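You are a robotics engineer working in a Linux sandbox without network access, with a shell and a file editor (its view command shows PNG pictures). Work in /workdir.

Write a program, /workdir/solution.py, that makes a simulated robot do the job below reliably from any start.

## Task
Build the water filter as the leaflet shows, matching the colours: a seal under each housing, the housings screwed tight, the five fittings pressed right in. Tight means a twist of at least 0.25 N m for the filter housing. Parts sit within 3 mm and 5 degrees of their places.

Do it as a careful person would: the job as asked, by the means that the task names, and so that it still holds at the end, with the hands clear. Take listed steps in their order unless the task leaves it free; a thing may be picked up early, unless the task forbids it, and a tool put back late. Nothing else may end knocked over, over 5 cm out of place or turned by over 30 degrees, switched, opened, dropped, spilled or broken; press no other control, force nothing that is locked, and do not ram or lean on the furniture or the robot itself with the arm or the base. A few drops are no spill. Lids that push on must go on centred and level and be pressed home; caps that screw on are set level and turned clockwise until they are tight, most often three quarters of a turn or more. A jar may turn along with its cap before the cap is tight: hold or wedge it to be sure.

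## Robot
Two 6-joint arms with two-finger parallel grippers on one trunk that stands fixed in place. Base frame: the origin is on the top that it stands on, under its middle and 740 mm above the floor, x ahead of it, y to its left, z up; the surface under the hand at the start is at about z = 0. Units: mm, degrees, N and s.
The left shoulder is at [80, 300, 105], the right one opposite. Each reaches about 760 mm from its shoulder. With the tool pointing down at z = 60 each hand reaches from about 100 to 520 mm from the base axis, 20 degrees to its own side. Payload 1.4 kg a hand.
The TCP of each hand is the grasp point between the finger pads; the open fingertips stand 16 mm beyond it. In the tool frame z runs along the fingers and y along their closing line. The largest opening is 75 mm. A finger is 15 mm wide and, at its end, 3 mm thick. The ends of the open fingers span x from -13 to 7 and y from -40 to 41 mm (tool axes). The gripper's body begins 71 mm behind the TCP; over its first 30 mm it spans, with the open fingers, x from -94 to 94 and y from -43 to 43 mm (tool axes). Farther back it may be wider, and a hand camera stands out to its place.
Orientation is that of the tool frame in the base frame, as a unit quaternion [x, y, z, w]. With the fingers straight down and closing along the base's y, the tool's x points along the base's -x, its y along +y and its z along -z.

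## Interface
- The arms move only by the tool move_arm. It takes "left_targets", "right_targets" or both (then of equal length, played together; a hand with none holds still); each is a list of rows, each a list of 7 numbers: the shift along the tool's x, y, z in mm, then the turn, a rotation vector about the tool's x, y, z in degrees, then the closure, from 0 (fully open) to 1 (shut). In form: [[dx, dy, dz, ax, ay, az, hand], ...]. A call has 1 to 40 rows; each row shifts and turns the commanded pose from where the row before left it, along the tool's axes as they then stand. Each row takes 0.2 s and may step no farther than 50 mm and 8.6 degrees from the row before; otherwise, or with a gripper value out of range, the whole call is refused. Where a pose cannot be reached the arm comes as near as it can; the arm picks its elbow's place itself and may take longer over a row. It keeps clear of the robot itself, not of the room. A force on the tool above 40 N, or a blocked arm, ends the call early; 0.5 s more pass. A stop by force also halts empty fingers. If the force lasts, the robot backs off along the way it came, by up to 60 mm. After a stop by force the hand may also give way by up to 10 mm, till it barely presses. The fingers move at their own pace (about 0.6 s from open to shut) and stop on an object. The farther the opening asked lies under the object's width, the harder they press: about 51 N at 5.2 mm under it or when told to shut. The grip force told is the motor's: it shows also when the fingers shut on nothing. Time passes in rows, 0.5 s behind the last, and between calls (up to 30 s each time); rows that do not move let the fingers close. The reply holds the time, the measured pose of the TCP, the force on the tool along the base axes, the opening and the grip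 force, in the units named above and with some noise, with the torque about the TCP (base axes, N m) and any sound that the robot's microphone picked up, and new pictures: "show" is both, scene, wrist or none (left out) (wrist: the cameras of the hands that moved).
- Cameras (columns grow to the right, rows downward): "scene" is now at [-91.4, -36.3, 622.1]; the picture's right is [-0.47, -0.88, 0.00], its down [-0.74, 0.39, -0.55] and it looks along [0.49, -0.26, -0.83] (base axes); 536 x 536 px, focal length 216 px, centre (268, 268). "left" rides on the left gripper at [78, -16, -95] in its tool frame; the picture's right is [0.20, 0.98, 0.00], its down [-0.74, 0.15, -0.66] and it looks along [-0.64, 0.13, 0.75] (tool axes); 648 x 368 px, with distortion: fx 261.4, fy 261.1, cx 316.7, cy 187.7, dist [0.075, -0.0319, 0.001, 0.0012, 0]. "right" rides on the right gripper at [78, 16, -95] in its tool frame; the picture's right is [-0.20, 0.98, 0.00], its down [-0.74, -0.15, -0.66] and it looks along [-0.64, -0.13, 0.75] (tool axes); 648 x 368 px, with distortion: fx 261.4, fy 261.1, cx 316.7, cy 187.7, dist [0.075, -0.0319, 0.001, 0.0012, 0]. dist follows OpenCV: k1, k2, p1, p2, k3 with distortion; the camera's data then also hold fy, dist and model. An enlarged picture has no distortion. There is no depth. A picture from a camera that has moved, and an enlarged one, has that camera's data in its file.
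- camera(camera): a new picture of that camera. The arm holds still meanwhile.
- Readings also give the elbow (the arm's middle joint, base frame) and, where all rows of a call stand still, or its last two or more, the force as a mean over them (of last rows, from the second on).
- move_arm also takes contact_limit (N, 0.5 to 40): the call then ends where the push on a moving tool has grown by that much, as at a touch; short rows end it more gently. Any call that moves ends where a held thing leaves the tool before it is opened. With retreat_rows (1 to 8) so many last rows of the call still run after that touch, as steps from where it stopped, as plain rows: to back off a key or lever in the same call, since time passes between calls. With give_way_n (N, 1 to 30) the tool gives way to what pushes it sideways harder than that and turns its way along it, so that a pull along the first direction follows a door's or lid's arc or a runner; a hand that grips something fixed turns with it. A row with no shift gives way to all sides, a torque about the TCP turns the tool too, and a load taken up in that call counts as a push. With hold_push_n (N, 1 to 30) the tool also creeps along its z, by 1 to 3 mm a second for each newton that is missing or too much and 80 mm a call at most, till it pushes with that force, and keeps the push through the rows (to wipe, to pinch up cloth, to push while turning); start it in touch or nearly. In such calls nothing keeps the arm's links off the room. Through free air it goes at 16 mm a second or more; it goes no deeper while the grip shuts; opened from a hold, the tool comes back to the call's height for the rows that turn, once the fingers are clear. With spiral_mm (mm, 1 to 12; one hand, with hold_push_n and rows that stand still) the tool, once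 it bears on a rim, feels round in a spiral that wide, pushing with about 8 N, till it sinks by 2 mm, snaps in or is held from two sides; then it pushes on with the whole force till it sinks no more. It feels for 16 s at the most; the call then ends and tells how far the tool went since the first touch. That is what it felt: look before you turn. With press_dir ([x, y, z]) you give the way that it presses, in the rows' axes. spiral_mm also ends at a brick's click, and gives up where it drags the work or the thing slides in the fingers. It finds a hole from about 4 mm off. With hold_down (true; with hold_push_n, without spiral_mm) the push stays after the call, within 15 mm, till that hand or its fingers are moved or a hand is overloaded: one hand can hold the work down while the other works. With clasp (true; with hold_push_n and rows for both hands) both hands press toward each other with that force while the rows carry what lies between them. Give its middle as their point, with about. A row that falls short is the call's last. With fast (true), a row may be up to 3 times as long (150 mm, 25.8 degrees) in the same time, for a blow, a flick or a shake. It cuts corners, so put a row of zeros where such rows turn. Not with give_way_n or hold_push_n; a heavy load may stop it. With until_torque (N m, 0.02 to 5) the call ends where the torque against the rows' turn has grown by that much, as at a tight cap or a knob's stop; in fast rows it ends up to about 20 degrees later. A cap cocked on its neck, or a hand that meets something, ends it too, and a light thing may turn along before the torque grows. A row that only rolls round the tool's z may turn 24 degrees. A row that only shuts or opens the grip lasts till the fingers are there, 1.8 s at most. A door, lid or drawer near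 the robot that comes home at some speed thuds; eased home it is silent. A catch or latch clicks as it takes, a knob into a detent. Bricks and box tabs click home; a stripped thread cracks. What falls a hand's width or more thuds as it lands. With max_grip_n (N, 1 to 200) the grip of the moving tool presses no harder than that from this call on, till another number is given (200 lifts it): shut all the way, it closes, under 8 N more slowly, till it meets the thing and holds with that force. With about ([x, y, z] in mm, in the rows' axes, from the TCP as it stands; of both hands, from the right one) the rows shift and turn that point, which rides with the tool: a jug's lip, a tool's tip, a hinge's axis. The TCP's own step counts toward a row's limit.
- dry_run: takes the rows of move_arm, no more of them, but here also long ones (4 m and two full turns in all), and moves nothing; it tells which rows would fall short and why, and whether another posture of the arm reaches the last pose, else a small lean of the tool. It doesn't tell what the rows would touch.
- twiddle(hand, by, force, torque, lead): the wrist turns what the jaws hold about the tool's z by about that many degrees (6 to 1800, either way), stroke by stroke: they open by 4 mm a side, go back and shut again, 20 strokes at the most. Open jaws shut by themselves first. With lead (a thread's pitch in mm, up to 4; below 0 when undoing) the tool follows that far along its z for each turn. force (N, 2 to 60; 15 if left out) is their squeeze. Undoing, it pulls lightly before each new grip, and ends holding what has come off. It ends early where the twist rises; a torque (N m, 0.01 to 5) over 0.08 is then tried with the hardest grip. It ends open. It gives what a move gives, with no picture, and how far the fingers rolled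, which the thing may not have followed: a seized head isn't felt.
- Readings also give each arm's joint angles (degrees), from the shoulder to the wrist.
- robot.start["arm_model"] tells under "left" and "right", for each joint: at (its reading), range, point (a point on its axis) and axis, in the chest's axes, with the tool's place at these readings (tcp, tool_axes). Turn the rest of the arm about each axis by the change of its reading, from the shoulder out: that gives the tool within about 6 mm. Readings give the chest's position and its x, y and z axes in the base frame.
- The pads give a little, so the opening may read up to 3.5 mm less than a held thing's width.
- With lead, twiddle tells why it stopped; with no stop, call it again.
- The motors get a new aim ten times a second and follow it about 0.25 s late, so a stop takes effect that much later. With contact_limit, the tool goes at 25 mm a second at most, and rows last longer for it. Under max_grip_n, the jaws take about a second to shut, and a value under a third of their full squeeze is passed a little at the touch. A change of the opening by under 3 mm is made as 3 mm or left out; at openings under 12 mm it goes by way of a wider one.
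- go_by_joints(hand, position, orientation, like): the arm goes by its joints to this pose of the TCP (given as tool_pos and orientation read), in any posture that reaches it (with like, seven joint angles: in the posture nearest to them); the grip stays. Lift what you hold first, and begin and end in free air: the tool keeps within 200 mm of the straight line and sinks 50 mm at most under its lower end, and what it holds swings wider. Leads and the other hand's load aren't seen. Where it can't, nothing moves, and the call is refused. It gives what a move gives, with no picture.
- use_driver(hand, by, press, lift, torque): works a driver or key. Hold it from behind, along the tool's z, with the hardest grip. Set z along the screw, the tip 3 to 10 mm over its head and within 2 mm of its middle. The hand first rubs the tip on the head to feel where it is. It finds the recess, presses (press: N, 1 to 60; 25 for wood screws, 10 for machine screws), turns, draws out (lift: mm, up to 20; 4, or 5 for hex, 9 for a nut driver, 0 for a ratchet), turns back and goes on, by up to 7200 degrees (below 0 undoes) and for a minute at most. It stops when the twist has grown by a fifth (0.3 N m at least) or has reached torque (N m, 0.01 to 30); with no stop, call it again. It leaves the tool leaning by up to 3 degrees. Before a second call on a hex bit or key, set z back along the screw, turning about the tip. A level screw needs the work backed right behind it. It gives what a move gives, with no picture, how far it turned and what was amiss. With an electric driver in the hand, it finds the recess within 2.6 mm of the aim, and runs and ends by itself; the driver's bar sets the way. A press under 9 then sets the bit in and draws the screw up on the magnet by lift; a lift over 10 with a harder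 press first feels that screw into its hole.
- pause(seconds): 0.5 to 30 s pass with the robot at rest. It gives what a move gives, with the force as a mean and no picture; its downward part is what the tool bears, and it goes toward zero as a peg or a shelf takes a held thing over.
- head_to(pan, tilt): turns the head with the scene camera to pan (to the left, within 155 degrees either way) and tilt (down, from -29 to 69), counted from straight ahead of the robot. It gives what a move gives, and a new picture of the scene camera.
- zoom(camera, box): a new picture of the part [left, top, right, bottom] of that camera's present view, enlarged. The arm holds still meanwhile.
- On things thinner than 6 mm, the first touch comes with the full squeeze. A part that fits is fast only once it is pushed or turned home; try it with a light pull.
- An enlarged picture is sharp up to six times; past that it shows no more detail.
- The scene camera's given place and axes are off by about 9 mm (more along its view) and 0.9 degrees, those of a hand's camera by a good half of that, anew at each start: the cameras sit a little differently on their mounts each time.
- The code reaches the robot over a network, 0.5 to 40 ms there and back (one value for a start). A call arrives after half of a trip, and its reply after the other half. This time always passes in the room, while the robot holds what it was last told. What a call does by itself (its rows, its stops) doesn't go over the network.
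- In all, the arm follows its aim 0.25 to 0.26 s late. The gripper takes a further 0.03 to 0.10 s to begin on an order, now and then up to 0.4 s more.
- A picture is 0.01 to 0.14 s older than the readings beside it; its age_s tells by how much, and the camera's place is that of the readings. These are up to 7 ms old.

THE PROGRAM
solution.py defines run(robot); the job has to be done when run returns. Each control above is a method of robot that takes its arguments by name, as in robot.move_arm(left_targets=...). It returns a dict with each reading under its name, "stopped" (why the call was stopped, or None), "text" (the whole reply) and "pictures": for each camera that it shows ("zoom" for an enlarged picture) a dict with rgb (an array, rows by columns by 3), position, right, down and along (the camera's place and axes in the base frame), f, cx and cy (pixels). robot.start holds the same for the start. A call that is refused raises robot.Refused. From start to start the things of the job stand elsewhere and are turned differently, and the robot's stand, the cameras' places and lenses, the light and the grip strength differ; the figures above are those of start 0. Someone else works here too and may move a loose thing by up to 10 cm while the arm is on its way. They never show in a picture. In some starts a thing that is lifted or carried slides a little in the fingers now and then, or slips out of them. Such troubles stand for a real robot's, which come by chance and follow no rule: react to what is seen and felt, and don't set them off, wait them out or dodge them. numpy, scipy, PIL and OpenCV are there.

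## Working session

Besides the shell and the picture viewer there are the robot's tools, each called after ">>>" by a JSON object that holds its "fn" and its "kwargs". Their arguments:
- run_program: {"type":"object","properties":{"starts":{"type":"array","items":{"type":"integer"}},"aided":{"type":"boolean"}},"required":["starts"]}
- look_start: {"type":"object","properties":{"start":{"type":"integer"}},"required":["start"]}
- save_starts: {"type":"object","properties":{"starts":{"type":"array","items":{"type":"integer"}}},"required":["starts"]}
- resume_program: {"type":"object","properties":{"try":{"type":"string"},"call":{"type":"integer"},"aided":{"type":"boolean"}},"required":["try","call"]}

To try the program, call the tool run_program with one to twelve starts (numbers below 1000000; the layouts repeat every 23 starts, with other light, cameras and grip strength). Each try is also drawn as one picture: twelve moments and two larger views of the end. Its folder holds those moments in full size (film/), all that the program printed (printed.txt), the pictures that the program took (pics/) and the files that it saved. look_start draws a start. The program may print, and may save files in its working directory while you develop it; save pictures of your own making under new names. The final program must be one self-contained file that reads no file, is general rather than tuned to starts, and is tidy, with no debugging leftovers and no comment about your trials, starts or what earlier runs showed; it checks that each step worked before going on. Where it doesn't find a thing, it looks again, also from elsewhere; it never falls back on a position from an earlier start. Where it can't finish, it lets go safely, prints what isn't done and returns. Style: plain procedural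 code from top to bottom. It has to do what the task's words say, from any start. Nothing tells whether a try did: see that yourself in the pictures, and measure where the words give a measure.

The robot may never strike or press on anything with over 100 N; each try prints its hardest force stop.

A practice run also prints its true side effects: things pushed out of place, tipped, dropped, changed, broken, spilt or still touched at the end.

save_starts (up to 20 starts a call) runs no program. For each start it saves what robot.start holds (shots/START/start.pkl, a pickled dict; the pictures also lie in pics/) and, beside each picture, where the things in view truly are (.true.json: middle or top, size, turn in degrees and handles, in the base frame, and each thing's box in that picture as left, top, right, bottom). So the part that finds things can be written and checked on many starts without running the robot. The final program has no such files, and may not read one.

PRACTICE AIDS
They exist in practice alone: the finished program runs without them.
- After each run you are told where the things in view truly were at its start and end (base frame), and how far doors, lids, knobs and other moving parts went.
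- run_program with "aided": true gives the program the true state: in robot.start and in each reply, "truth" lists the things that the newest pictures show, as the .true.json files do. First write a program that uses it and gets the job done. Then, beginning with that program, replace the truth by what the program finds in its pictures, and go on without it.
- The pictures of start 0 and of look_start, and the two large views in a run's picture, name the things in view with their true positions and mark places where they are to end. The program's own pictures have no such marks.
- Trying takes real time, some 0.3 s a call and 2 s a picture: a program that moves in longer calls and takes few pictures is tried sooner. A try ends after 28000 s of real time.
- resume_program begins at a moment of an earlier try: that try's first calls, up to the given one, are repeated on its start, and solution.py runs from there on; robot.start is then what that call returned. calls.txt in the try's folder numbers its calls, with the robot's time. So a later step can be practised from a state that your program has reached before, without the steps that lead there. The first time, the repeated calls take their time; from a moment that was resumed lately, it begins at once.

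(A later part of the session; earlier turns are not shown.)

```bash
cd /workdir && sed -n 160,182p src/b_shapes.py; cat src/d_*.py src/e_*.py src/f_*.py
```

```text
    'housing': shape(
        [lathe([(24.1, 14), (24.1, 0), (28.4, 0), (28.4, 14), (27.8, 14.1)], 'blue', sides=32),
         lathe([(27.8, 14.1), (27.8, 92)], 'clear', sides=32),
         lathe([(27.8, 92), (27.8, 103), (24.7, 106), (0, 106)], 'blue', sides=32),
         lathe([(0, 92), (24.1, 92), (24.1, 14)], 'clear', sides=32)],
        [can(28.3, 0, 106)], 'blue', (0, 0, 99), 350, 6, [(0, 0), (90, 0), (180, 0)],
        across(56, (50, 70), (0,), spare=19) + across(56, (36, 90), (0,), spare=19, cost=.5)),
    'elbow': shape(
        [lathe(stem(4.75) + [(8.9, 15), (8.9, 36.6), (5.9, 41), (0, 41)], 'blue'),
         lathe([(6.3, 0), (6.3, 23.2), (5.4, 24.2), (0, 24.2)], 'blue', NOZZLE)],
        [can(4.75, 0, 15), can(9, 15, 41), can(6.3, 0, 24.2, NOZZLE)], 'blue', (0, 0, 29), 120, 2.5, [(90, 0), (90, 180)],
        across(33, (31,), (6, 10, 12.5), (0,), -7.6) + across(33, (31,), (6, 10, 12.5), (180,), 7.6)
        + across(18, (28,), (2, 8), (90, 270)), False),
    'gauge': shape(
        [lathe(stem(4.25) + [(6, 15), (6, 21)], 'brass'), lathe([(6, 21), (17, 21), (17, 37), (15.3, 37)], 'black', sides=32),
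         lathe([(15.3, 37), (0, 37)], 'dial', sides=32)],
        [can(5, 0, 21), can(17, 21, 37)], 'black white', (0, 0, 27), 100, 2.5, [(0, 0), (90, 0), (58, 0), (180, 0)],
        across(34, (29, 32), (3, 8, 11))),
    'bung': shape(
        [lathe(stem(5.45) + [(10, 15), (10, 29.5), (7.5, 32), (0, 32)], 'red')],
        [can(5.5, 0, 15), can(10.3, 15, 32)], 'red', (0, 0, 22), 100, 2.5, [(90, 0), (0, 0), (72, 0), (180, 0)],
        across(20.5, (22, 25), (6, 10, 12.5))),
    'knob': shape(


# ---------------------------------------------------------------- the robot's body and what it must keep off

# The finger along the tool's z: where its sloping edge lies and how thick it is.
FINGER_Z = np.array([-62, -50, -40, -20, 0, 16.])
FINGER_BACK = np.array([-94, -92, -62, -38, -20, -7.5])
FINGER_THICK = np.array([27, 27, 22, 14, 8, 3.])


def finger_balls():
    balls = []
    for z in (14.5, 10, 4, -3, -11, -20, -31, -43, -53):
        r, back = np.interp(z, FINGER_Z, FINGER_THICK) / 2, np.interp(z, FINGER_Z, FINGER_BACK)
        count = int(np.ceil((7 - back - 2 * r) / max(1.7 * r, 6))) + 1
        balls += [(x, r, z, r) for x in np.linspace(back + r, 7 - r, count)]
    return np.array(balls)


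FINGER = finger_balls()
PALM = np.array([(x, y, -73, 13) for x in (-83, -57, -30, -4) for y in (-32, 0, 32)]
                + [(-44, 0, z, 32) for z in (-105, -135, -166)]
                + [(-75, 0, -92, 19), (10, 5, -103, 8), (35, 9, -101, 8), (58, 13, -99, 8), (83, 17, -99, 18)])
ARM = ([(1, (0, 0, 0), 45)] + [(1, (0, 0, z), 39) for z in (55, 105, 155, 205)] + [(1, (0, 0, 264), 52), (2, (35, 0, 45), 52)]
       + [(2, (x, 0, 60), 35) for x in (95, 145, 195)] + [(2, (245, 0, 60), 44), (3, (35, 0, 45), 36), (3, (74, 0, 60), 42)])
FIXTURES = [can(30, 0, 450, turn(1, -17 * DEG)), can(56, 0, 14), can(42, 0, 50)] + [
    solid for y in (-300, 300) for solid in (box((24, y - 100, 0), (96, y + 100, 8)), can(44, 0, 70, shift(60, y, 0)))]
# The hand and the fixtures as the robot reckons them when it keeps them apart by itself: balls, and rods with their radii.
GUARD = np.array([(x, side * y, z, r) for side in (1, -1) for x, y, z, r in (
    (-4, 40, 10, 13), (-2, 46, -41, 19), (-78, 49, -62, 23), (-72, 10, -87, 31), (-6, 56, -66, 15))]
    + [(-44, 0, -110, 35), (-42, 0, -172, 35), (85, 19, -110, 20)])
RODS = [(can(0, 0, 450, turn(1, -17 * DEG)), 42), (can(0, 0, 0), 65)] + [
    rod for y in (-300, 300) for rod in ((box((60, y - 73, 26), (60, y + 73, 26)), 41), (can(0, 0, 113, shift(60, y, 0)), 48))]


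def hand_balls(hand, opening):
    """Balls (x, y, z, radius) that fill the hand, in the tool's frame; the fingers come first."""
    finger = FINGER + [0, opening / 2, 0, 0]
    return np.r_[finger, finger * [1, -1, 1, 1], PALM * [1, SIDE[hand], 1, 1]]


def body_balls(hand, q, balls):
    """Centres and radii of the given balls on the tool and of the arm's balls, for a stack of postures."""
    F = frames(hand, q)
    arm = np.stack([F[link][..., :3, :] @ (*centre, 1) for link, centre, _ in ARM], -2)
    tool = balls[:, :3] @ np.swapaxes(F[6][..., :3, :3], -1, -2) + F[6][..., None, :3, 3]
    return np.concatenate([tool, arm], -2), np.r_[balls[:, 3], [r for _, _, r in ARM]]


def hand_faces(opening):
    """The hand as its own camera sees it, a little oversize, in the tool's frame."""
    faces = [block((-94, -50, -84), (11, 50, -61), 'black')[0]]
    for side in (1, -1):
        rings = np.array([[(9, -.8, z), (9, t + 2.5, z), (x - 2, t + 2.5, z), (x - 2, -.8, z), (9, -.8, z)]
                          for z, x, t in zip(FINGER_Z + [0, 0, 0, 0, 0, 3], FINGER_BACK, FINGER_THICK)])
        rings = np.r_[rings, 0 * rings[:1] + rings[-1].mean(0)] + [0, opening / 2, 0]
        faces.append(quads(rings * [1, side, 1], 'black')[0][:, ::side])
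    return np.concatenate(faces)


def distance(solid, points):
    T, half = solid
    local = (points - T[:3, 3]) @ T[:3, :3]
    if len(half) == 1:
        return size(local) - half[0]
    if len(half) == 2:
        local = np.stack([size(local[..., :2]), local[..., 2]], -1)
    over = abs(local) - half
    return size(np.maximum(over, 0)) + np.minimum(over.max(-1), 0)


def solids_of(kind, T):
    return [(T @ S, half) for S, half in SHAPES[kind]['solids']]


def cover(p, centres, radii, mask):
    """Marks in mask where balls lie in the picture."""
    ring = np.array([(np.cos(a), np.sin(a)) for a in np.arange(12) * np.pi / 6])
    for centre, r in zip(apply(inv(p['pose']), centres), radii):
        if centre[2] > r + 20:
            across = unit(np.cross(centre, (0, 1, 0)))
            rim = centre + 1.04 * r * ring @ np.array([across, np.cross(unit(centre), across)])
            cv2.fillConvexPoly(mask, np.clip(pixel(p, rim), -9000, 9000).astype(np.int32), 1)


def cover_solids(p, solids, margin, mask):
    a = np.arange(16) * np.pi / 8
    for T, half in solids:
        h = half + margin
        foot = h[0] * np.c_[np.cos(a), np.sin(a)] if len(h) == 2 else h[:2] * [(1, 1), (1, -1), (-1, 1), (-1, -1)]
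        corners = apply(inv(p['pose']) @ T, [(x, y, z) for x, y in foot for z in (-h[-1], h[-1])])
        if corners[:, 2].min() > 20:
            cv2.fillConvexPoly(mask, cv2.convexHull(np.clip(pixel(p, corners), -9000, 9000).astype(np.int32)), 1)


# ---------------------------------------------------------------- keeping clear

CELL = 4.
CELLS = np.stack(np.meshgrid(np.arange(-100, 800, CELL), np.arange(-900, 800, CELL), 0, indexing='ij'), -1)[:, :, 0]
SWEEP = np.array([400, 400, 350, 250, 200, 130])  # how far the hand goes for each radian of a joint
ROOMY = 26
# Ever less choosy ways: the clearance, how fast it is gained from the ends, the length of a leg and how far the legs stray.
WAYS = [((25, 25, 115), (.12, .12, .35), 9000, .3), ((20, 20, 80), (.08, .08, .25), 300, .4), ((18, 18, 50), (.06, .06, .15), 200, .5),
        ((8, 10, 20), (.02, .02, .05), 100, .6), ((8, 10, 20), (.02, .02, .05), 50, 1), ((3, 4, 10), (0, 0, .01), 50, .6)]


def other_hand(hand):
    return 'left' if hand == 'right' else 'right'


def obstacles(hand, but=()):
    """The solids that this arm must keep off: the fixtures, the things on the table and the other, parked arm."""
    other = other_hand(hand)
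    centres, radii = body_balls(other, PARK, np.r_[hand_balls(other, 75)[-len(PALM):], [(-15, 0, -25, 55)]])
    return (FIXTURES + solids_of('base', now.base) + [(shift(*c), np.array([r])) for c, r in zip(centres, radii)]
            + [solid for thing in now.things if thing.pose is not None and not any(thing is it for it in but)
               for solid in solids_of(thing.kind, thing.pose)])


def gaps(centres, radii, solids):
    """The gap from each ball to the room and the solids; gaps over ROOMY are not told apart."""
    points, r = centres.reshape(-1, 3), np.resize(radii, centres.shape[:-1]).ravel()
    x, y, z = points.T.copy()
    gap = np.minimum(y - now.wall - np.clip((150 - x) / 10, 0, 25), ROOMY + r)
    for top, lean, field in now.fields:
        i = np.clip((x - lean * z - CELLS[0, 0, 0]) / CELL + .5, 0, field.shape[0] - 1).astype(int)
        j = np.clip((y - CELLS[0, 0, 1]) / CELL + .5, 0, field.shape[1] - 1).astype(int)
        gap = np.minimum(gap, np.sqrt(field[i, j] ** 2 + np.maximum(z - top, 0) ** 2))
    gap -= r
    low, high = (points - r[:, None]).min(0) - ROOMY, (points + r[:, None]).max(0) + ROOMY
    for T, half in solids:
        extent = abs(T[:3, :3]) @ half[[0, -2 % len(half), -1]]
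        if (T[:3, 3] + extent > low).all() and (T[:3, 3] - extent < high).all():
            near = np.nonzero(abs(z - T[2, 3]) - r < extent[2] + ROOMY)[0]
            for k, along in enumerate((x, y)):
                near = near[abs(along[near] - T[k, 3]) - r[near] < extent[k] + ROOMY]
            gap[near] = np.minimum(gap[near], distance((T, half), points[near]) - r[near])
    return gap.reshape(centres.shape[:-1])


def leeway(hand, q):
    """How far postures are from those that the robot refuses because it would meet itself."""
    centres, radii = body_balls(hand, q - now.arms[hand].model[:6], GUARD * [1, SIDE[hand], 1, 1])
    own, upper = slice(len(GUARD)), slice(len(GUARD), len(GUARD) + 5)
    apart = size(centres[..., own, None, :] - centres[..., None, upper, :]) - radii[own, None] - radii[upper]
    gap = np.min([distance(rod, centres) - radius for rod, radius in RODS], 0) - radii
    return np.minimum(apart.min((-1, -2)), np.delete(gap, upper, -1).min(-1))


def clearance(hand, q, balls, solids):
    """Three columns, for each posture: the gap at the fingertips, the gap elsewhere and the height above the table."""
    centres, radii = body_balls(hand, q, balls)
    keep = np.r_[:len(balls), len(balls) + 2:len(radii)]
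    gap, tips = gaps(centres[:, keep], radii[keep], solids), np.r_[balls[:, 2] > -25, np.zeros(len(ARM) - 2, bool)]
    return np.c_[gap[:, tips].min(1), np.minimum(gap[:, ~tips].min(1), 1.5 * leeway(hand, q) - 6), (centres[..., 2] - radii)[:, keep].min(1)]


def between(a, b, step):
    return a + (b - a) * np.linspace(0, 1, 2 + int(size((b - a) * SWEEP) / step))[1:, None]


def way_out(hand, q, balls, solids):
    """Short steps that lead from the posture q back and up, out of a narrow place."""
    path, gap = [q], clearance(hand, q[None], balls, solids)[0, :2].min()
    while gap < ROOMY - 1 and len(path) < 9:
        here = forward(hand, path[-1])
        poses = raised(here, RNG.uniform(0, 9, 80)) @ twist(RNG.normal([0, 0, -5, 0, 0, 0], [4, 3, 5, .015, .04, .015], (80, 6)))
        steps, room = inverse(hand, poses)
        found = clearance(hand, steps, balls, solids).min(1)
        gain = found + (poses[:, :3, 3] - here[:3, 3]) @ (UP - here[:3, 2]) / 8 + np.minimum(room, 8 * DEG) / DEG
        gain[(room < DEG) | (found < gap - 1)] = -np.inf
        if np.isinf(gain.max()):
            break
        path.append(steps[gain.argmax()])
        gap = found[gain.argmax()]
    return path


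def route(hand, start, goal, balls, solids):
    """Postures that lead from start to goal, high and well clear except near the two ends; None if there is no way."""
    leaving, arriving = way_out(hand, start, balls, solids), way_out(hand, goal, balls, solids)
    ends = start, goal = np.array([leaving[-1], arriving[-1]])
    at_ends = clearance(hand, ends, balls, solids)
    for wanted, slope, stride, scatter in WAYS:
        def free(q):
            away = size((q[:, None] - ends) * SWEEP)[..., None]
            need = np.minimum(wanted, (at_ends - 2 + away * slope).min(1))
            reachable = inverse(hand, forward(hand, q))
            return ((clearance(hand, q, balls, solids) >= need).all(1) & (size(reachable[0] - q) < .01)
                    & (reachable[1] > np.minimum(3 * DEG, away.min((1, 2)) / 2000)))

        share, lift, stray = RNG.random((3, int(900 * scatter), 1))
        nodes = start + np.clip(2.2 * share - .6, 0, 1) * (goal - start)
        nodes += lift * ((PARK - nodes) * [0, 1, 1, 1, .6, 0] + RNG.normal(0, scatter, nodes.shape) * stray)
        nodes = np.r_[ends, nodes[free(nodes)][:300]]
        lengths, checked = size((nodes[:, None] - nodes) * SWEEP), set()
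        lengths += lengths ** 2 / stride + 25
        doubt = np.maximum(150 - clearance(hand, nodes, balls, solids)[:, 2], 0) / 2
        for _ in range(100):
            cost, before = dijkstra(lengths + doubt, indices=1, return_predecessors=True)
            if np.isinf(cost[0]):
                break
            chain = [0]
            while chain[-1] != 1:
                chain.append(before[chain[-1]])
            for a, b in zip(chain, chain[1:]):
                if (a, b) not in checked and not free(between(nodes[a], nodes[b], 14)).all():
                    lengths[a, b] = lengths[b, a] = np.inf
                    doubt[[a, b]] += 80
                    break
                checked.add((a, b))
            else:
                return np.array(leaving[1:] + list(nodes[chain[1:-1]]) + arriving[::-1])
    return None


def viewpoints(hand, spot, near, far, steep, gap):
    """Postures from which the hand's camera sees a spot from above, between two distances, with a gap all round."""
    count = 6000
    around, tilt = RNG.uniform(0, 2 * np.pi, count), np.arccos(RNG.uniform(np.cos(steep), 1, count))
    camera = (shift(*spot) @ turn(2, around) @ turn(1, np.pi - tilt) @ shift(0, 0, -RNG.uniform(near, far, count))
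              @ turn(2, RNG.uniform(0, 2 * np.pi, count)) @ turn(0, RNG.uniform(-.25, -.08, count)))
    q, room = inverse(hand, camera @ inv(now.arms[hand].eye))
    q = q[room > 8 * DEG][:400]
    if len(q):
        balls = carried(hand) + [0, 0, 0, max(gap - 20, 0)]
        q = q[clearance(hand, q, balls, obstacles(hand)).min(1) > min(gap, 20)]
    if len(q):
        rays = (forward(hand, q) @ now.arms[hand].eye)[:, None, :3, 3] - spot
        sights = spot + unit(rays) * np.arange(45, near, 15)[:, None]
        solids = [solid for solid in obstacles(hand) if distance(solid, np.array(spot)) > 0]
        q = q[gaps(sights, np.full(sights.shape[1], 8.), solids).min(1) > 0]
    return q


# ---------------------------------------------------------------- moving the soft arms

FRICTION = np.radians([.3, .6, .5, .65, .45, .4])  # how far each joint stays behind its aim
STIFFNESS = np.array([80, 80, 80, 10, 10, 10.])  # N m for each radian
# How the true joints differ from their readings: offset, bending under load and play; then the camera's own error.
MODEL = np.r_[np.zeros(6), np.radians([0, .06, .08, .45, .7, .7, -.1, -.05, 0, 0, -.04, -.04]), np.zeros(6)]
MODEL_SPREAD = np.r_[np.radians([2] * 6 + [.01, .08, .1, .3, .3, .4] + [.08] * 6), 3, 3, 3, np.radians([.4] * 3)]


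def pose_of(reply, hand):
    T = shift(*reply[hand + '_tool_pos'])
    T[:3, :3] = Rotation.from_quat(reply[hand + '_orientation']).as_matrix()
    return T


def misreading(hand, q, way, model):
    return model[..., :6] + model[..., 6:12] * gravity_load(hand, q) + model[..., 12:18] * way


def spring(hand, q, point):
    """How far each joint's aim has to lie beyond q for each newton of downward push at a point."""
    return -jacobian(hand, q, point)[..., 2] / STIFFNESS


def take_readings(reply):
    for hand, arm in now.arms.items():
        if hand + '_tool_pos' in reply:
            read = inverse(hand, pose_of(reply, hand))[0]
            arm.went = np.where(abs(read - arm.read) > .2 * DEG, arm.way, arm.went)
            arm.read, arm.q = read, read + misreading(hand, read, arm.went, arm.model)
            arm.tool, arm.opening = forward(hand, arm.q), reply[hand + '_opening']
            arm.force, arm.torque = np.array(reply[hand + '_ft_force']), np.array(reply[hand + '_wrist_torque'])


def order(name, **args):
    reply = getattr(now.robot, name)(**args)
    now.log.append((name, args, {k: v for k, v in reply.items() if k != 'pictures'}))  #dbg
    take_readings(reply)
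    return reply


def wake(robot):
    vars(now).update(robot=robot, arms={}, things=[], hints=[], fields=[], seats=[], failures=[], wall=-900, stale=False,
                     goal=('right', np.eye(4)))
    now.log, now.notes = [], []  #dbg
    for hand in SIDE:
        T = pose_of(robot.start, hand)
        pictures = robot.start['pictures']
        raw = pictures[hand] if hand in pictures else robot.camera(camera=hand)['pictures'][hand]
        q, eye = inverse(hand, T)[0], inv(T) @ camera_pose(raw)
        now.arms[hand] = SimpleNamespace(read=q, aim=q, sag=np.zeros(6), way=np.zeros(6), went=np.zeros(6), closure=0.,
                                         model=MODEL, told_eye=eye, eye=eye, held=None, in_hand=None, lost=False)
    take_readings(robot.start)


def rows_for(hand, aims, pace):
    """Rows that take the commanded pose through the aims, about pace mm at a time, starting and ending gently."""
    fine = [now.arms[hand].aim]
    for aim in aims:
        fine += list(between(fine[-1], aim, pace))
    fine = np.array(fine)
    steps = np.unique(np.r_[np.arange(len(fine)), np.array([.35, len(fine) - 1.35])[:2 * (pace > 15)]])
    poses = forward(hand, np.stack([np.interp(steps, np.arange(len(fine)), joint) for joint in fine.T], -1))
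    rows = []
    for a, b in zip(poses, poses[1:]):
        step = untwist(inv(a) @ b)
        count = int(max(size(step[:3]) / 48, size(step[3:]) / (8.3 * DEG))) + 1
        for k in range(count):
            rows.append([*step[:3] @ twist(step * k / count)[:3, :3] / count, *step[3:] / DEG / count])
    return rows


def send(hand, rows, **options):
    """Plays rows and gives the reply. After a stop the commanded poses are no longer known and are taken from the readings."""
    closure = now.arms[hand].closure
    for k in range(0, len(rows), 40):
        reply = order('move_arm', **{hand + '_targets': [[*map(float, row), closure] for row in rows[k:k + 40]]}, **options)
        print('STOP', len(now.log), reply['text'][-400:-150] if not reply['stopped'] else '', now.arms[hand].force, now.arms[hand].aim / DEG, (now.arms[hand].aim - now.arms[hand].read) / DEG) if reply['stopped'] or 'out of reach' in reply['text'] else 0  #dbg
        if reply['stopped']:
            for arm in now.arms.values():
                arm.aim, arm.lost = arm.read, True
            require(False, f"the {hand} arm was {reply['stopped'].split(';')[0]}")
        if 'out of reach' in reply['text']:
            now.arms[hand].aim, now.arms[hand].lost = now.arms[hand].read, True
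            resync(hand)
            require(False, f'the {hand} arm could not reach a place')
    return reply


def resync(hand):
    """Gives the arm, in free air, a commanded pose that is known exactly."""
    arm = now.arms[hand]
    T = forward(hand, arm.read)
    try:
        order('go_by_joints', hand=hand, position=T[:3, 3].tolist(), orientation=Rotation.from_matrix(T[:3, :3]).as_quat().tolist())
    except now.robot.Refused:
        return
    arm.aim, arm.sag, arm.lost = inverse(hand, T)[0], np.zeros(6), False


def drive(hand, postures, pace=40, press=0, still=1, **options):
    """Takes the true arm through the postures, with its sag and friction allowed for, pushing down with press newtons."""
    arm, aims = now.arms[hand], []
    point = (0, 0, 12) if arm.held is None else arm.in_hand[:3, 3]
    for before, q, force in zip([arm.q, *postures], postures, np.broadcast_to(press, len(postures))):
        arm.way = np.where(abs(q - before) > .12 * DEG, np.sign(q - before), arm.way)
        push = force * spring(hand, q, apply(forward(hand, q), point))
        aim = q - misreading(hand, q, arm.way, arm.model) + arm.sag + FRICTION * arm.way + push
        aims.append(np.clip(aim, LOW - DEG, HIGH + DEG))
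    rows = rows_for(hand, aims, pace) + [[0] * 6] * still
    arm.aim = aims[-1]
    return send(hand, rows, **options)


def short_of(hand, goal):
    return size(now.arms[hand].tool[:3, 3] - goal[:3, 3])


def learn_sag(hand, q, gain):
    """Adds what the arm is short of q to its allowance for sag; False where it is held up by something."""
    arm = now.arms[hand]
    free = short_of(hand, forward(hand, q)) < 9 and size(arm.force) < 9
    if free:
        arm.sag = np.clip(arm.sag + gain * (q - arm.q), -1.2 * DEG, 1.2 * DEG)
    return free


def pinpoint(hand, goal, onward, point, tolerance):
    """Brings a point of the tool closely to its place, with each joint last moving as it will on the way onward."""
    arm = now.arms[hand]
    q, further = inverse(hand, np.array([goal, onward]))[0]
    way = np.where(abs(further - q) > .15 * DEG, np.sign(further - q), np.where(arm.way, arm.way, 1))
    run_up = q - way * np.radians([.8, .8, .8, 1.2, 1.2, 1.2]) - (further - q) * 6 / size(onward[:3, 3] - goal[:3, 3])
    for _ in range(4):
        drive(hand, [run_up, (run_up + q) / 2, q], 9, still=2)
        miss = size((apply(arm.tool, point) - apply(goal, point)) * [1, 1, .4])
        if not learn_sag(hand, q, .7) or miss < tolerance:
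            break


def line(hand, goal):
    """The postures along a straight move of the tool."""
    start = now.arms[hand].tool
    move = untwist(inv(start) @ goal)
    count = int(max(size(move[:3]), size(move[3:]) * 200) / 6) + 1
    q, room = inverse(hand, start @ twist(np.linspace(0, 1, count + 1)[1:, None] * move))
    require(room.min() > -4 * DEG, 'a place is out of reach')
    return q


def carried(hand):
    """The balls of the hand as it is now, with points on what it holds."""
    arm = now.arms[hand]
    balls = hand_balls(hand, max(arm.opening, 75 * (1 - arm.closure)))
    if arm.held is None:
        return balls
    points = apply(arm.in_hand, SHAPES[arm.held.kind]['dots'])
    return np.r_[balls, np.c_[points, np.ones(len(points))]]


def grip(hand, opening, force=200):
    now.arms[hand].closure = float(np.clip(1 - opening / 75, 0, 1))
    send(hand, [[0] * 6], max_grip_n=force)


def withdraw(hand):
    """Goes gently back and up till the hand is in free air."""
    arm = now.arms[hand]
    path = way_out(hand, arm.q, carried(hand), obstacles(hand))
    if len(path) > 1:
        drive(hand, path[1:], 12)
    if arm.lost:
        resync(hand)


def travel(hand, goal, opening=None):
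    """Goes to a posture round all obstacles, with the other arm parked; the fingers change their opening once they are clear."""
    arm = now.arms[hand]
    if goal is not PARK:
        park(other_hand(hand))
        now.goal = hand, forward(hand, goal)
    reopen = opening is not None and abs(opening - 75 * (1 - arm.closure)) > 2
    if arm.lost or reopen:
        withdraw(hand)
    if reopen:
        grip(hand, opening)
    arm.sag = arm.sag / 2
    path = route(hand, arm.q, goal, carried(hand), obstacles(hand))
    require(path is not None, 'there is no clear way')
    drive(hand, path)
    if size((arm.q - goal) * SWEEP) > 11 and size(arm.force) < 7:
        print('  drift', len(now.log), (arm.q - goal) / DEG)  #dbg
        resync(hand)
        drive(hand, [goal], 12)
    arm.lost = short_of(hand, forward(hand, goal)) > 14
    print('  travel', len(now.log), f'{short_of(hand, forward(hand, goal)):.1f}', arm.force) if short_of(hand, forward(hand, goal)) > 7 else 0  #dbg
    require(not arm.lost, f'the {hand} hand did not get to its place')


def park(hand):
    if size(now.arms[hand].q - PARK) > .15:
        travel(hand, PARK)


def look(hand):
    """A picture from the hand's camera, with the fingers entered as hiding what lies behind them."""
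    arm = now.arms[hand]
    raw = order('camera', camera=hand)['pictures'][hand]
    p = picture(raw)
    p['pose'] = arm.tool @ arm.eye
    faces = apply(inv(arm.eye), hand_faces(arm.opening))
    p['screens'].append(screen(p, faces))
    for uv in pixel(p, faces[faces[..., 2].min(1) > 5]):
        cv2.fillConvexPoly(p['known'], np.round(uv).astype(np.int32), 1)
    p['known'] &= p['label'] == COLOURS.index('black')
    now.notes.append(('look', hand, len(now.log), p['pose'], arm.eye, arm.opening, arm.held and arm.held.kind, arm.in_hand, dict(raw, rgb=0)))  #dbg
    return p
```

```bash
cd /workdir && cat src/g_*.py src/h_*.py
```

```text
# ---------------------------------------------------------------- surveying the table

WANTED = {'rack': 1, 'board': 1, 'seal': 3, 'yellow': 1, 'orange': 1, 'housing': 3, 'black': 1,
          'knob': 1, 'bung': 1, 'elbow': 1, 'gauge': 1, 'spout': 1}
SURE, CLEAR = .52, .58  # the scores at which a thing counts as found, and as found again
END_FOR_END = shift(0, 0, 106) @ turn(0, np.pi)
DECK_FACES = block((-135, -68, 0), (135, 68, DECK - 1), 'white')[0]


def things_of(*kinds):
    return [thing for thing in now.things if thing.kind in kinds]


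def missing():
    return [kind for kind, count in WANTED.items() if len(things_of(kind)) < count]


def middle(thing):
    return apply(thing.pose, SHAPES[thing.kind]['centre'])


def account_for(p, kind, T):
    """Enters a thing into a picture, as something that is explained and that hides what lies behind it."""
    faces = apply(inv(p['pose']) @ T, SHAPES[kind]['faces'])
    p['screens'].append(screen(p, faces))
    if kind == 'base':
        p['screens'].append(screen(p, apply(inv(p['pose']) @ T, DECK_FACES)))
    if kind not in ('rack', 'board'):
        for uv in pixel(p, faces[faces[..., 2].min(1) > 15]):
            cv2.fillConvexPoly(p['known'], np.round(uv).astype(np.int32), 1)


def mask_robot(p):
    """Marks where the robot is in a scene picture, and its black and white parts as explained."""
    for hand, arm in now.arms.items():
        centres, radii = body_balls(hand, arm.q, hand_balls(hand, 75))
        cover(p, centres, radii + 3, p['shadow'])
    cover_solids(p, FIXTURES, 3, p['shadow'])
    p['known'] |= p['shadow'] * np.isin(p['label'], (COLOURS.index('black'), COLOURS.index('white')))


def cell_at(point):
    return tuple(np.clip((point - CELLS[0, 0])[:2] // CELL, 0, np.array(CELLS.shape[:2]) - 1).astype(int))


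def plausible(kind, T, but=None):
    """Whether a thing can lie like this: in the room, on something and inside nothing."""
    dots, centre = apply(T, SHAPES[kind]['dots']), apply(T, SHAPES[kind]['centre'])
    others = [thing for thing in now.things if thing is not but and thing.pose is not None]
    solids = FIXTURES + solids_of('base', now.base) + [solid for it in others for solid in solids_of(it.kind, it.pose)]
    gap = np.min([distance(solid, dots) for solid in solids], 0)
    return (0 < centre[0] < 720 and now.wall < centre[1] < 420 and all(field[cell_at(centre)] > 0 for _, _, field in now.fields[:1])
            and np.median(gap) > 0 and min(dots[:, 2].min(), gap.min()) < 6
            and all(size(centre - middle(it)) > 45 for it in others if it.kind == kind))


def propped(kind, T):
    """Whether a thing at this pose has something to lean on, and is not sunk in the base."""
    others = [thing for thing in now.things if thing.pose is not None and (thing.seat or thing.kind != kind)]
    base, points = solids_of('base', now.base), apply(T, SHAPES[kind]['fine'])
    solids = FIXTURES + base + [solid for it in others for solid in solids_of(it.kind, it.pose)]
    return gaps(points, np.zeros(len(points)), solids).min() < 10 and min(distance(solid, points).min() for solid in base) > -5


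def coverage(p, kind, T):
    """Which share a thing at this pose covers of the patches of its colour that it touches."""
    inside, faces = np.zeros_like(p['label']), apply(inv(p['pose']) @ T, SHAPES[kind]['faces'])
    for uv in pixel(p, faces[~hidden(p, faces.mean(1), p['screens'])]):
        cv2.fillConvexPoly(inside, np.round(uv).astype(np.int32), 1)
    _, groups = cv2.connectedComponents(np.uint8((p['label'] == SHAPES[kind]['keys'][0]) > p['known']))
    touched = np.isin(groups, groups[inside > 0]) & (groups > 0)
    return cv2.dilate(inside, disc(2))[touched].sum() / max(touched.sum(), 1)


def grounded(kind, T, p, floor):
    """Fits a leaning thing again, from where along the line of sight it would touch the floor; a glimpse counts for less."""
    ray = apply(T, SHAPES[kind]['centre']) - p['pose'][:3, 3]
    T = shift(*ray * (floor - apply(T, SHAPES[kind]['corners'])[:, 2].min()) / min(ray[2], -20)) @ T
    score, T = settle(kind, T, p, [4, 2.5, 1.5, 1], (50, 50, 3, 10, 10, 90))
    return score * min(agreement(p, kind, T)[0] / .5, 1) * (coverage(p, kind, T) if kind == 'seal' else 1), T


def dial_bonus(p, kind, T):
    """What the face of a gauge at this pose adds to its score; its thin, dark rim hardly shows."""
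    return kind == 'gauge' and .4 * max(unit(apply(inv(T), p['pose'][:3, 3]))[2], 0) * (agreement(p, kind, T)[1] - .5)


def candidates(kind, p, near, within):
    """Likely poses of a thing with their scores: for one height of what it lies on after the other, and then leaning."""
    m, tries = SHAPES[kind], 7 + 5 * WANTED[kind]
    if kind == 'spout':
        for rack in things_of('rack'):
            score, T = settle('rack', rack.pose, dict(p, screens=p['screens'][:1]), [10, 6, 4, 2, 1], (20, 20, 2, .5, .5, 9))
            hole = (T if score > .4 else rack.pose) @ shift(*RACK_HOLES[0][:2], 8)
            fits = [settle(kind, hole @ turn(2, yaw * DEG) @ turn(0, 3 * DEG), p, [6, 4, 2.5, 1.5], (.5, .5, .3, .5, .5, 8))
                    for yaw in range(0, 360, 15)]
            yield [(1.1 * score, T) for score, T in fits]
        near, within = next(((spot, 250) for what, spot, radius in now.hints[::-1] if what == kind and radius > 50), (near, 0))
    for floor in {'seal': (16, 0, DECK), 'rack': (0,), 'board': (0,)}.get(kind, (0, 27)):
        found = detect(kind, p, near, within, raised(m['rests'], floor), tries, (1, 1) if floor < 20 else (5, 5))
        found += [settle(kind, T @ turn(2, np.pi), p, [5, 3, 2]) for _, T in found[:kind == 'rack']]
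        yield [(score + dial_bonus(p, kind, T), T) for score, T in found]
    for floor in (0, DECK) if m['grips'] and now.seats else ():
        found = detect(kind, p, near, within, raised(m['leans'], floor), tries, (6, 15))
        found = [grounded(kind, T, p, floor) for score, T in found if score > .25]
        yield [(score - .04, T) for score, T in found if propped(kind, T)]


def check_ends(p, thing):
    """Turns a housing's pose end for end if the picture shows that its mouth was taken for its bottom; the bottom is plain."""
    camera = apply(inv(thing.pose), p['pose'][:3, 3])
    spots = np.mgrid[-21:22, -21:22, :1].reshape(3, -1).T
    spots = spots[size(spots) < 21] + 106 * UP * (camera[2] > 53)
    points = apply(inv(p['pose']) @ thing.pose, spots)
    uv = pixel(p, points)
    shown = in_view(p, uv) & ~hidden(p, points, p['screens']) & (labels(p, uv[None], 'shadow')[0] == 0)
    if shown.mean() > .6 and abs(camera[2] - 53) - 53 > .35 * size(points[0]):
        u, v = np.round(uv[shown]).astype(int).T
        shades, ramp = np.log(p['image'][v, u] + 4), np.c_[spots[shown, :2], np.ones(len(u))]
        rough = np.sqrt((size(shades - ramp @ np.linalg.lstsq(ramp, shades, rcond=None)[0]) ** 2).mean())
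        print('  ends', len(now.log), f'{rough:.2f}', 'bottom' if camera[2] > 53 else 'mouth', middle(thing))  #dbg
        if not .14 < rough < .26:
            thing.doubtful = False
            if (rough < .2) != (camera[2] > 53):
                thing.pose = thing.pose @ END_FOR_END


def find_things(p, near, within):
    """Adds the missing things that the picture shows, and notes where it shows something like them.

    The longer a lost thing is sought, the less is asked of a sighting; more is asked where there was clutter from the start.
    """
    for kind in missing():
        for fits in candidates(kind, p, near, within):
            for score, T in best_first(fits):
                if kind in missing() and score > .3 and plausible(kind, T):
                    centre = apply(T, SHAPES[kind]['centre'])
                    cluttered = bool(now.seats) and now.fields[1][2][cell_at(centre)] < 9
                    if score > SURE + .2 * cluttered - .04 * min(len(now.failures), 4) * (kind != 'spout'):
                        print('  found', len(now.log), kind, f'{score:.2f}', centre, T[:3, 2])  #dbg
                        now.things.append(SimpleNamespace(kind=kind, pose=T, seat=None, doubtful=kind == 'housing',
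                                                          error=0, relays=0, trouble=dict.fromkeys(SIDE, 0)))
                        if kind == 'housing':
                            check_ends(p, now.things[-1])
                        account_for(p, kind, T)
                    else:
                        now.hints.append((kind, centre, 25))
            if kind not in missing():
                break


def disc(radius):
    return cv2.getStructuringElement(cv2.MORPH_ELLIPSE, (2 * radius + 1, 2 * radius + 1))


def map_room(p):
    """Maps the wall on the right, the leaflets and the low clutter, and notes what the robot hides."""
    def seen_at(mask, z):
        uv = pixel(p, apply(inv(p['pose']), CELLS + [0, 0, z]))
        return labels(dict(mask=mask.astype(np.uint8)), uv, 'mask')

    def field(cells):
        return cv2.distanceTransform(1 - cells.astype(np.uint8), cv2.DIST_L2, 5).clip(0, 999) * CELL

    explained = p['shadow']
    cover_solids(p, solids_of('base', now.base), 9, explained)
    for thing in now.things:
        if not thing.seat:
            cover_solids(p, solids_of(thing.kind, thing.pose), 14 if thing.kind in SOCKETS else 9, explained)
    table = np.isin(p['label'], (COLOURS.index('table'), COLOURS.index('clear')))
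    white = cv2.morphologyEx(seen_at((p['label'] == COLOURS.index('white')) > explained, 0), cv2.MORPH_OPEN, disc(1))
    _, groups, stats, _ = cv2.connectedComponentsWithStats(cv2.morphologyEx(white, cv2.MORPH_CLOSE, disc(2)))
    tall = (groups > 0) & (stats[groups, 4] * CELL ** 2 > 3e4) & (CELLS[..., 0] > 150)
    free = cv2.morphologyEx(seen_at(table, 0), cv2.MORPH_OPEN, disc(2))
    _, groups, stats, _ = cv2.connectedComponentsWithStats(free)
    rows = ((groups > 0) & (stats[groups, 4] * CELL ** 2 > 1e4))[(CELLS[:, 0, 0] > 150) & (CELLS[:, 0, 0] < 650)]
    now.wall = np.quantile(CELLS[0, rows.argmax(1), 1], .25)
    sheets = cv2.morphologyEx(np.uint8(tall & (CELLS[..., 1] > now.wall + 40)), cv2.MORPH_CLOSE, disc(10))
    count, groups = cv2.connectedComponents(sheets)
    tall = CELLS[..., 0] > 740
    for i, j in (np.nonzero(groups == k) for k in range(1, count)):
        tall[i.min():, max(j[(i + .7 * j).argmin()] - 2, 0):j[(i - .7 * j).argmin()] + 3] = True
    other = ~table > explained
    low = seen_at(other, 0) & (field(tall | sheets) > 12) & (CELLS[..., 1] > now.wall + 20) & (CELLS[..., 0] > 100)
    low = cv2.morphologyEx(np.uint8(low), cv2.MORPH_OPEN, disc(1))
    other = cv2.morphologyEx(np.uint8(~table), cv2.MORPH_CLOSE, disc(int(p['f'] / 90)))
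    now.fields = [(450, .6, field(tall))]
    for top in (25, 50, 85):
        now.fields.append((top, 0, field(low)))
        low = low & seen_at(other, top) & seen_at(other, top - 12)
    now.unseen = seen_at(explained, 10)


def mosaic():
    """The table as the scene camera sees it, put together from pictures enlarged four times."""
    raw = order('camera', camera='scene')['pictures']['scene']
    whole, side = picture(raw), len(raw['rgb'])
    corners = [(20, 330, 0), (20, -680, 0), (680, 420, 0), (680, -680, 0), (560, 0, 130), (300, 420, 0)]
    uv = pixel(whole, apply(inv(whole['pose']), corners))
    counts = np.minimum(np.ceil(np.ptp(uv, axis=0) / (side // 4) - .15), 4).astype(int)
    left, top = np.clip((uv.min(0) + uv.max(0) - counts * (side // 4)) / 2, 0, side - counts * (side // 4)).astype(int).tolist()
    rgb = np.zeros((counts[1] * side, counts[0] * side, 3), np.uint8)
    for i, j in np.ndindex(*counts):
        u, v = left + i * (side // 4), top + j * (side // 4)
        tile = order('zoom', camera='scene', box=[u, v, u + side // 4, v + side // 4])['pictures']['zoom']['rgb']
        gain = raw['rgb'][v:v + side // 4, u:u + side // 4].mean((0, 1)) / tile.mean((0, 1))
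        rgb[j * side:(j + 1) * side, i * side:(i + 1) * side] = np.clip(cv2.resize(tile, (side, side)) * gain, 0, 255)
    return picture(dict(raw, rgb=rgb, f=raw['f'] * 4, cx=(raw['cx'] - left) * 4, cy=(raw['cy'] - top) * 4))


def survey():
    """Raises the arms out of the view, finds the base and the things round it and maps the room."""
    for hand in SIDE:
        resync(hand)
        drive(hand, [PARK])
    for pan, tilt in ((-15, 56), (-30, 50), (0, 62)):
        order('head_to', pan=pan, tilt=tilt)
        scene = mosaic()
        found = detect('base', scene, np.array([280, -150]), 500, SHAPES['base']['rests'], play=(6, 6))
        if found and found[0][0] > SURE:
            now.base = levelled(found[0][1])
            scene['pose'] = now.base @ inv(found[0][1]) @ scene['pose']
            mask_robot(scene)
            account_for(scene, 'base', now.base)
            find_things(scene, now.base[:3, 3], 520)
            map_room(scene)
            now.scene = scene
            return
    require(False, 'the filter base is not to be seen')


# ---------------------------------------------------------------- finding out where the hands truly are

def sight_base(p, unsure):
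    """The base's pose in a hand picture, in the camera's frame, with its score and information."""
    m, view = WHOLE_BASE, inv(p['pose'])
    spread = np.array([3, 3, 3, .6, .6, .6]) * unsure
    T, score, info = track(m, view @ now.base, p, [8, 5, 3, 2, 1.2], belief(now.base, m['centre'], spread))
    if score < .5:
        guesses = [S for _, S in detect('base', p, apply(now.base, m['anchor']), 130, m['rests'], play=(8, 8))[:1]]
        for S in guesses + [now.base @ turn(2, a) @ shift(13, 0, 0) @ turn(2, -a) for a in np.arange(7) * 2 * np.pi / 7]:
            again = track(m, view @ S, p, [9, 5, 3, 2, 1.2], belief(S, m['centre'], spread * [9, 9, 1, 1, 1, 9]))
            if again[1] > score + .05:
                T, score, info = again
    now.notes.append(('fit', len(now.log), 'base', T, score))  #dbg
    return T, score, info


def sight_rack(p, T):
    """The same for the rack, which is thought to stand at the pose T."""
    m = SHAPES['rack']
    fits = [track(m, inv(p['pose']) @ S, p, [12, 8, 5, 3, 2, 1], belief(S, m['centre'], (15, 15, 6, 1, 1, 4)))
            for S in T @ shift(*np.mgrid[-8:9:16, -8:9:16, -6:1:6].reshape(3, -1))]
    now.notes.append(('fit', len(now.log), 'rack', *max(fits, key=lambda fit: fit[1])[:2]))  #dbg
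    return max(fits, key=lambda fit: fit[1])


def fit_arms(sightings, marks):
    """Fits the models of both arms, and the poses of the landmarks, to all sightings of these; gives the poses."""
    spread = np.r_[MODEL_SPREAD, MODEL_SPREAD, [12, 12, .5, .001, .001, 1.2 * DEG] * len(marks)]

    def placed(v):
        return marks @ twist(v[..., 48:].reshape(v.shape[:-1] + (-1, 6)))

    def misses(x):
        v, out = x * spread, [x]
        for k, hand in enumerate(SIDE):
            if sightings[hand]:
                mark, read, way, seen, weight = (np.array(column) for column in zip(*sightings[hand]))
                model = MODEL + v[..., None, 24 * k:24 * k + 24]
                camera = forward(hand, read + misreading(hand, read, way, model)) @ now.arms[hand].told_eye @ twist(model[..., 18:])
                miss = untwist(inv(camera @ seen) @ placed(v)[..., mark, :, :])
                out.append((weight @ miss[..., None]).reshape(x.shape[:-1] + (-1,)))
        return np.concatenate(out, -1)

    fit = least_squares(misses, 0 * spread, lambda x: (misses(x + 1e-4 * np.eye(len(x))) - misses(x)).T / 1e-4,
                        loss='soft_l1', f_scale=2, max_nfev=25)
    v = fit.x * spread
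    for k, (hand, arm) in enumerate(now.arms.items()):
        arm.model = MODEL + v[24 * k:24 * k + 24]
        arm.eye = arm.told_eye @ twist(arm.model[18:])
        arm.q = arm.read + misreading(hand, arm.read, arm.went, arm.model)
        arm.tool = forward(hand, arm.q)
    now.notes.append(('arms', fit.cost, v, fit.fun[len(v):], {hand: list(it) for hand, it in sightings.items()}, marks))  #dbg
    return [levelled(T) for T in placed(v)]


def tour(hand, spot, ranges):
    """Postures that differ as much as can be and show a spot, from the first of the ranges (distance, gap) that has enough."""
    choice = np.zeros((0, 6))
    for far, gap in ranges:
        if len(choice) < 40:
            choice = np.r_[choice, viewpoints(hand, spot, far - 110, far, 50 * DEG, gap)]
    visited = [np.median(choice, 0) if len(choice) else PARK]
    for k in range(min(12, len(choice))):
        apart = np.min([size((choice - q) * [3, 1.5, 1.5, 1, 1, .7]) for q in visited], 0)
        visited.append(choice[(apart - .25 * size(choice - now.arms[hand].q)).argmax() if k else apart.argmin()])
        yield visited[-1]


def calibrate():
    """Looks at the base and the rack from many postures of each arm; what the scene camera placed follows the base's correction."""
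    racks, sightings = things_of('rack'), {hand: [] for hand in SIDE}
    marks = found = np.array([now.base] + [rack.pose for rack in racks])
    tours = [(8, ((270, 60), (380, 60), (270, 45), (380, 45), (520, 60), (270, 30))), (12, ((270, 60), (270, 40)))]
    for hand, arm in now.arms.items():
        seen = sightings[hand]
        for mark, (enough, ranges) in enumerate(tours[:len(marks)]):
            for q in tour(hand, apply(found[mark], (0, 0, 35)), ranges):
                if len(seen) < enough and len(seen) >= 4 * mark and attempt(travel, hand, q):
                    p = look(hand)
                    T, score, info = sight_rack(p, found[mark]) if mark else sight_base(p, 6 if len(seen) < 3 else 2)
                    print('  mark', len(now.log), hand, mark, f'{score:.2f}', untwist(inv(found[mark]) @ p['pose'] @ T) * [1, 1, 1, 57, 57, 57])  #dbg
                    if score > .5 + .1 * mark:
                        doubt = 2 * np.linalg.inv(info + 1e-6 * np.eye(6)) + np.diag([.5] * 3 + [.1 * DEG] * 3) ** 2
                        seen.append((mark, arm.read, arm.went, T, np.linalg.cholesky(np.linalg.inv(doubt)).T))
                        found = fit_arms(sightings, marks)
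                        now.base = found[0]
        arm.usable = len(seen) >= 4
        print('calibrated', hand, len(now.log), len(seen), [n[1] for n in now.notes if n[0] == 'arms'][-1:])  #dbg
    correction = now.base @ inv(marks[0])
    now.scene['pose'] = correction @ now.scene['pose']
    for thing in now.things:
        thing.pose = correction @ thing.pose
    map_room(now.scene)
    if any(sighting[0] for seen in sightings.values() for sighting in seen):
        print('rack', untwist(inv(racks[0].pose) @ found[1]) * [1, 1, 1, 57, 57, 57])  #dbg
        racks[0].pose = found[1]
```

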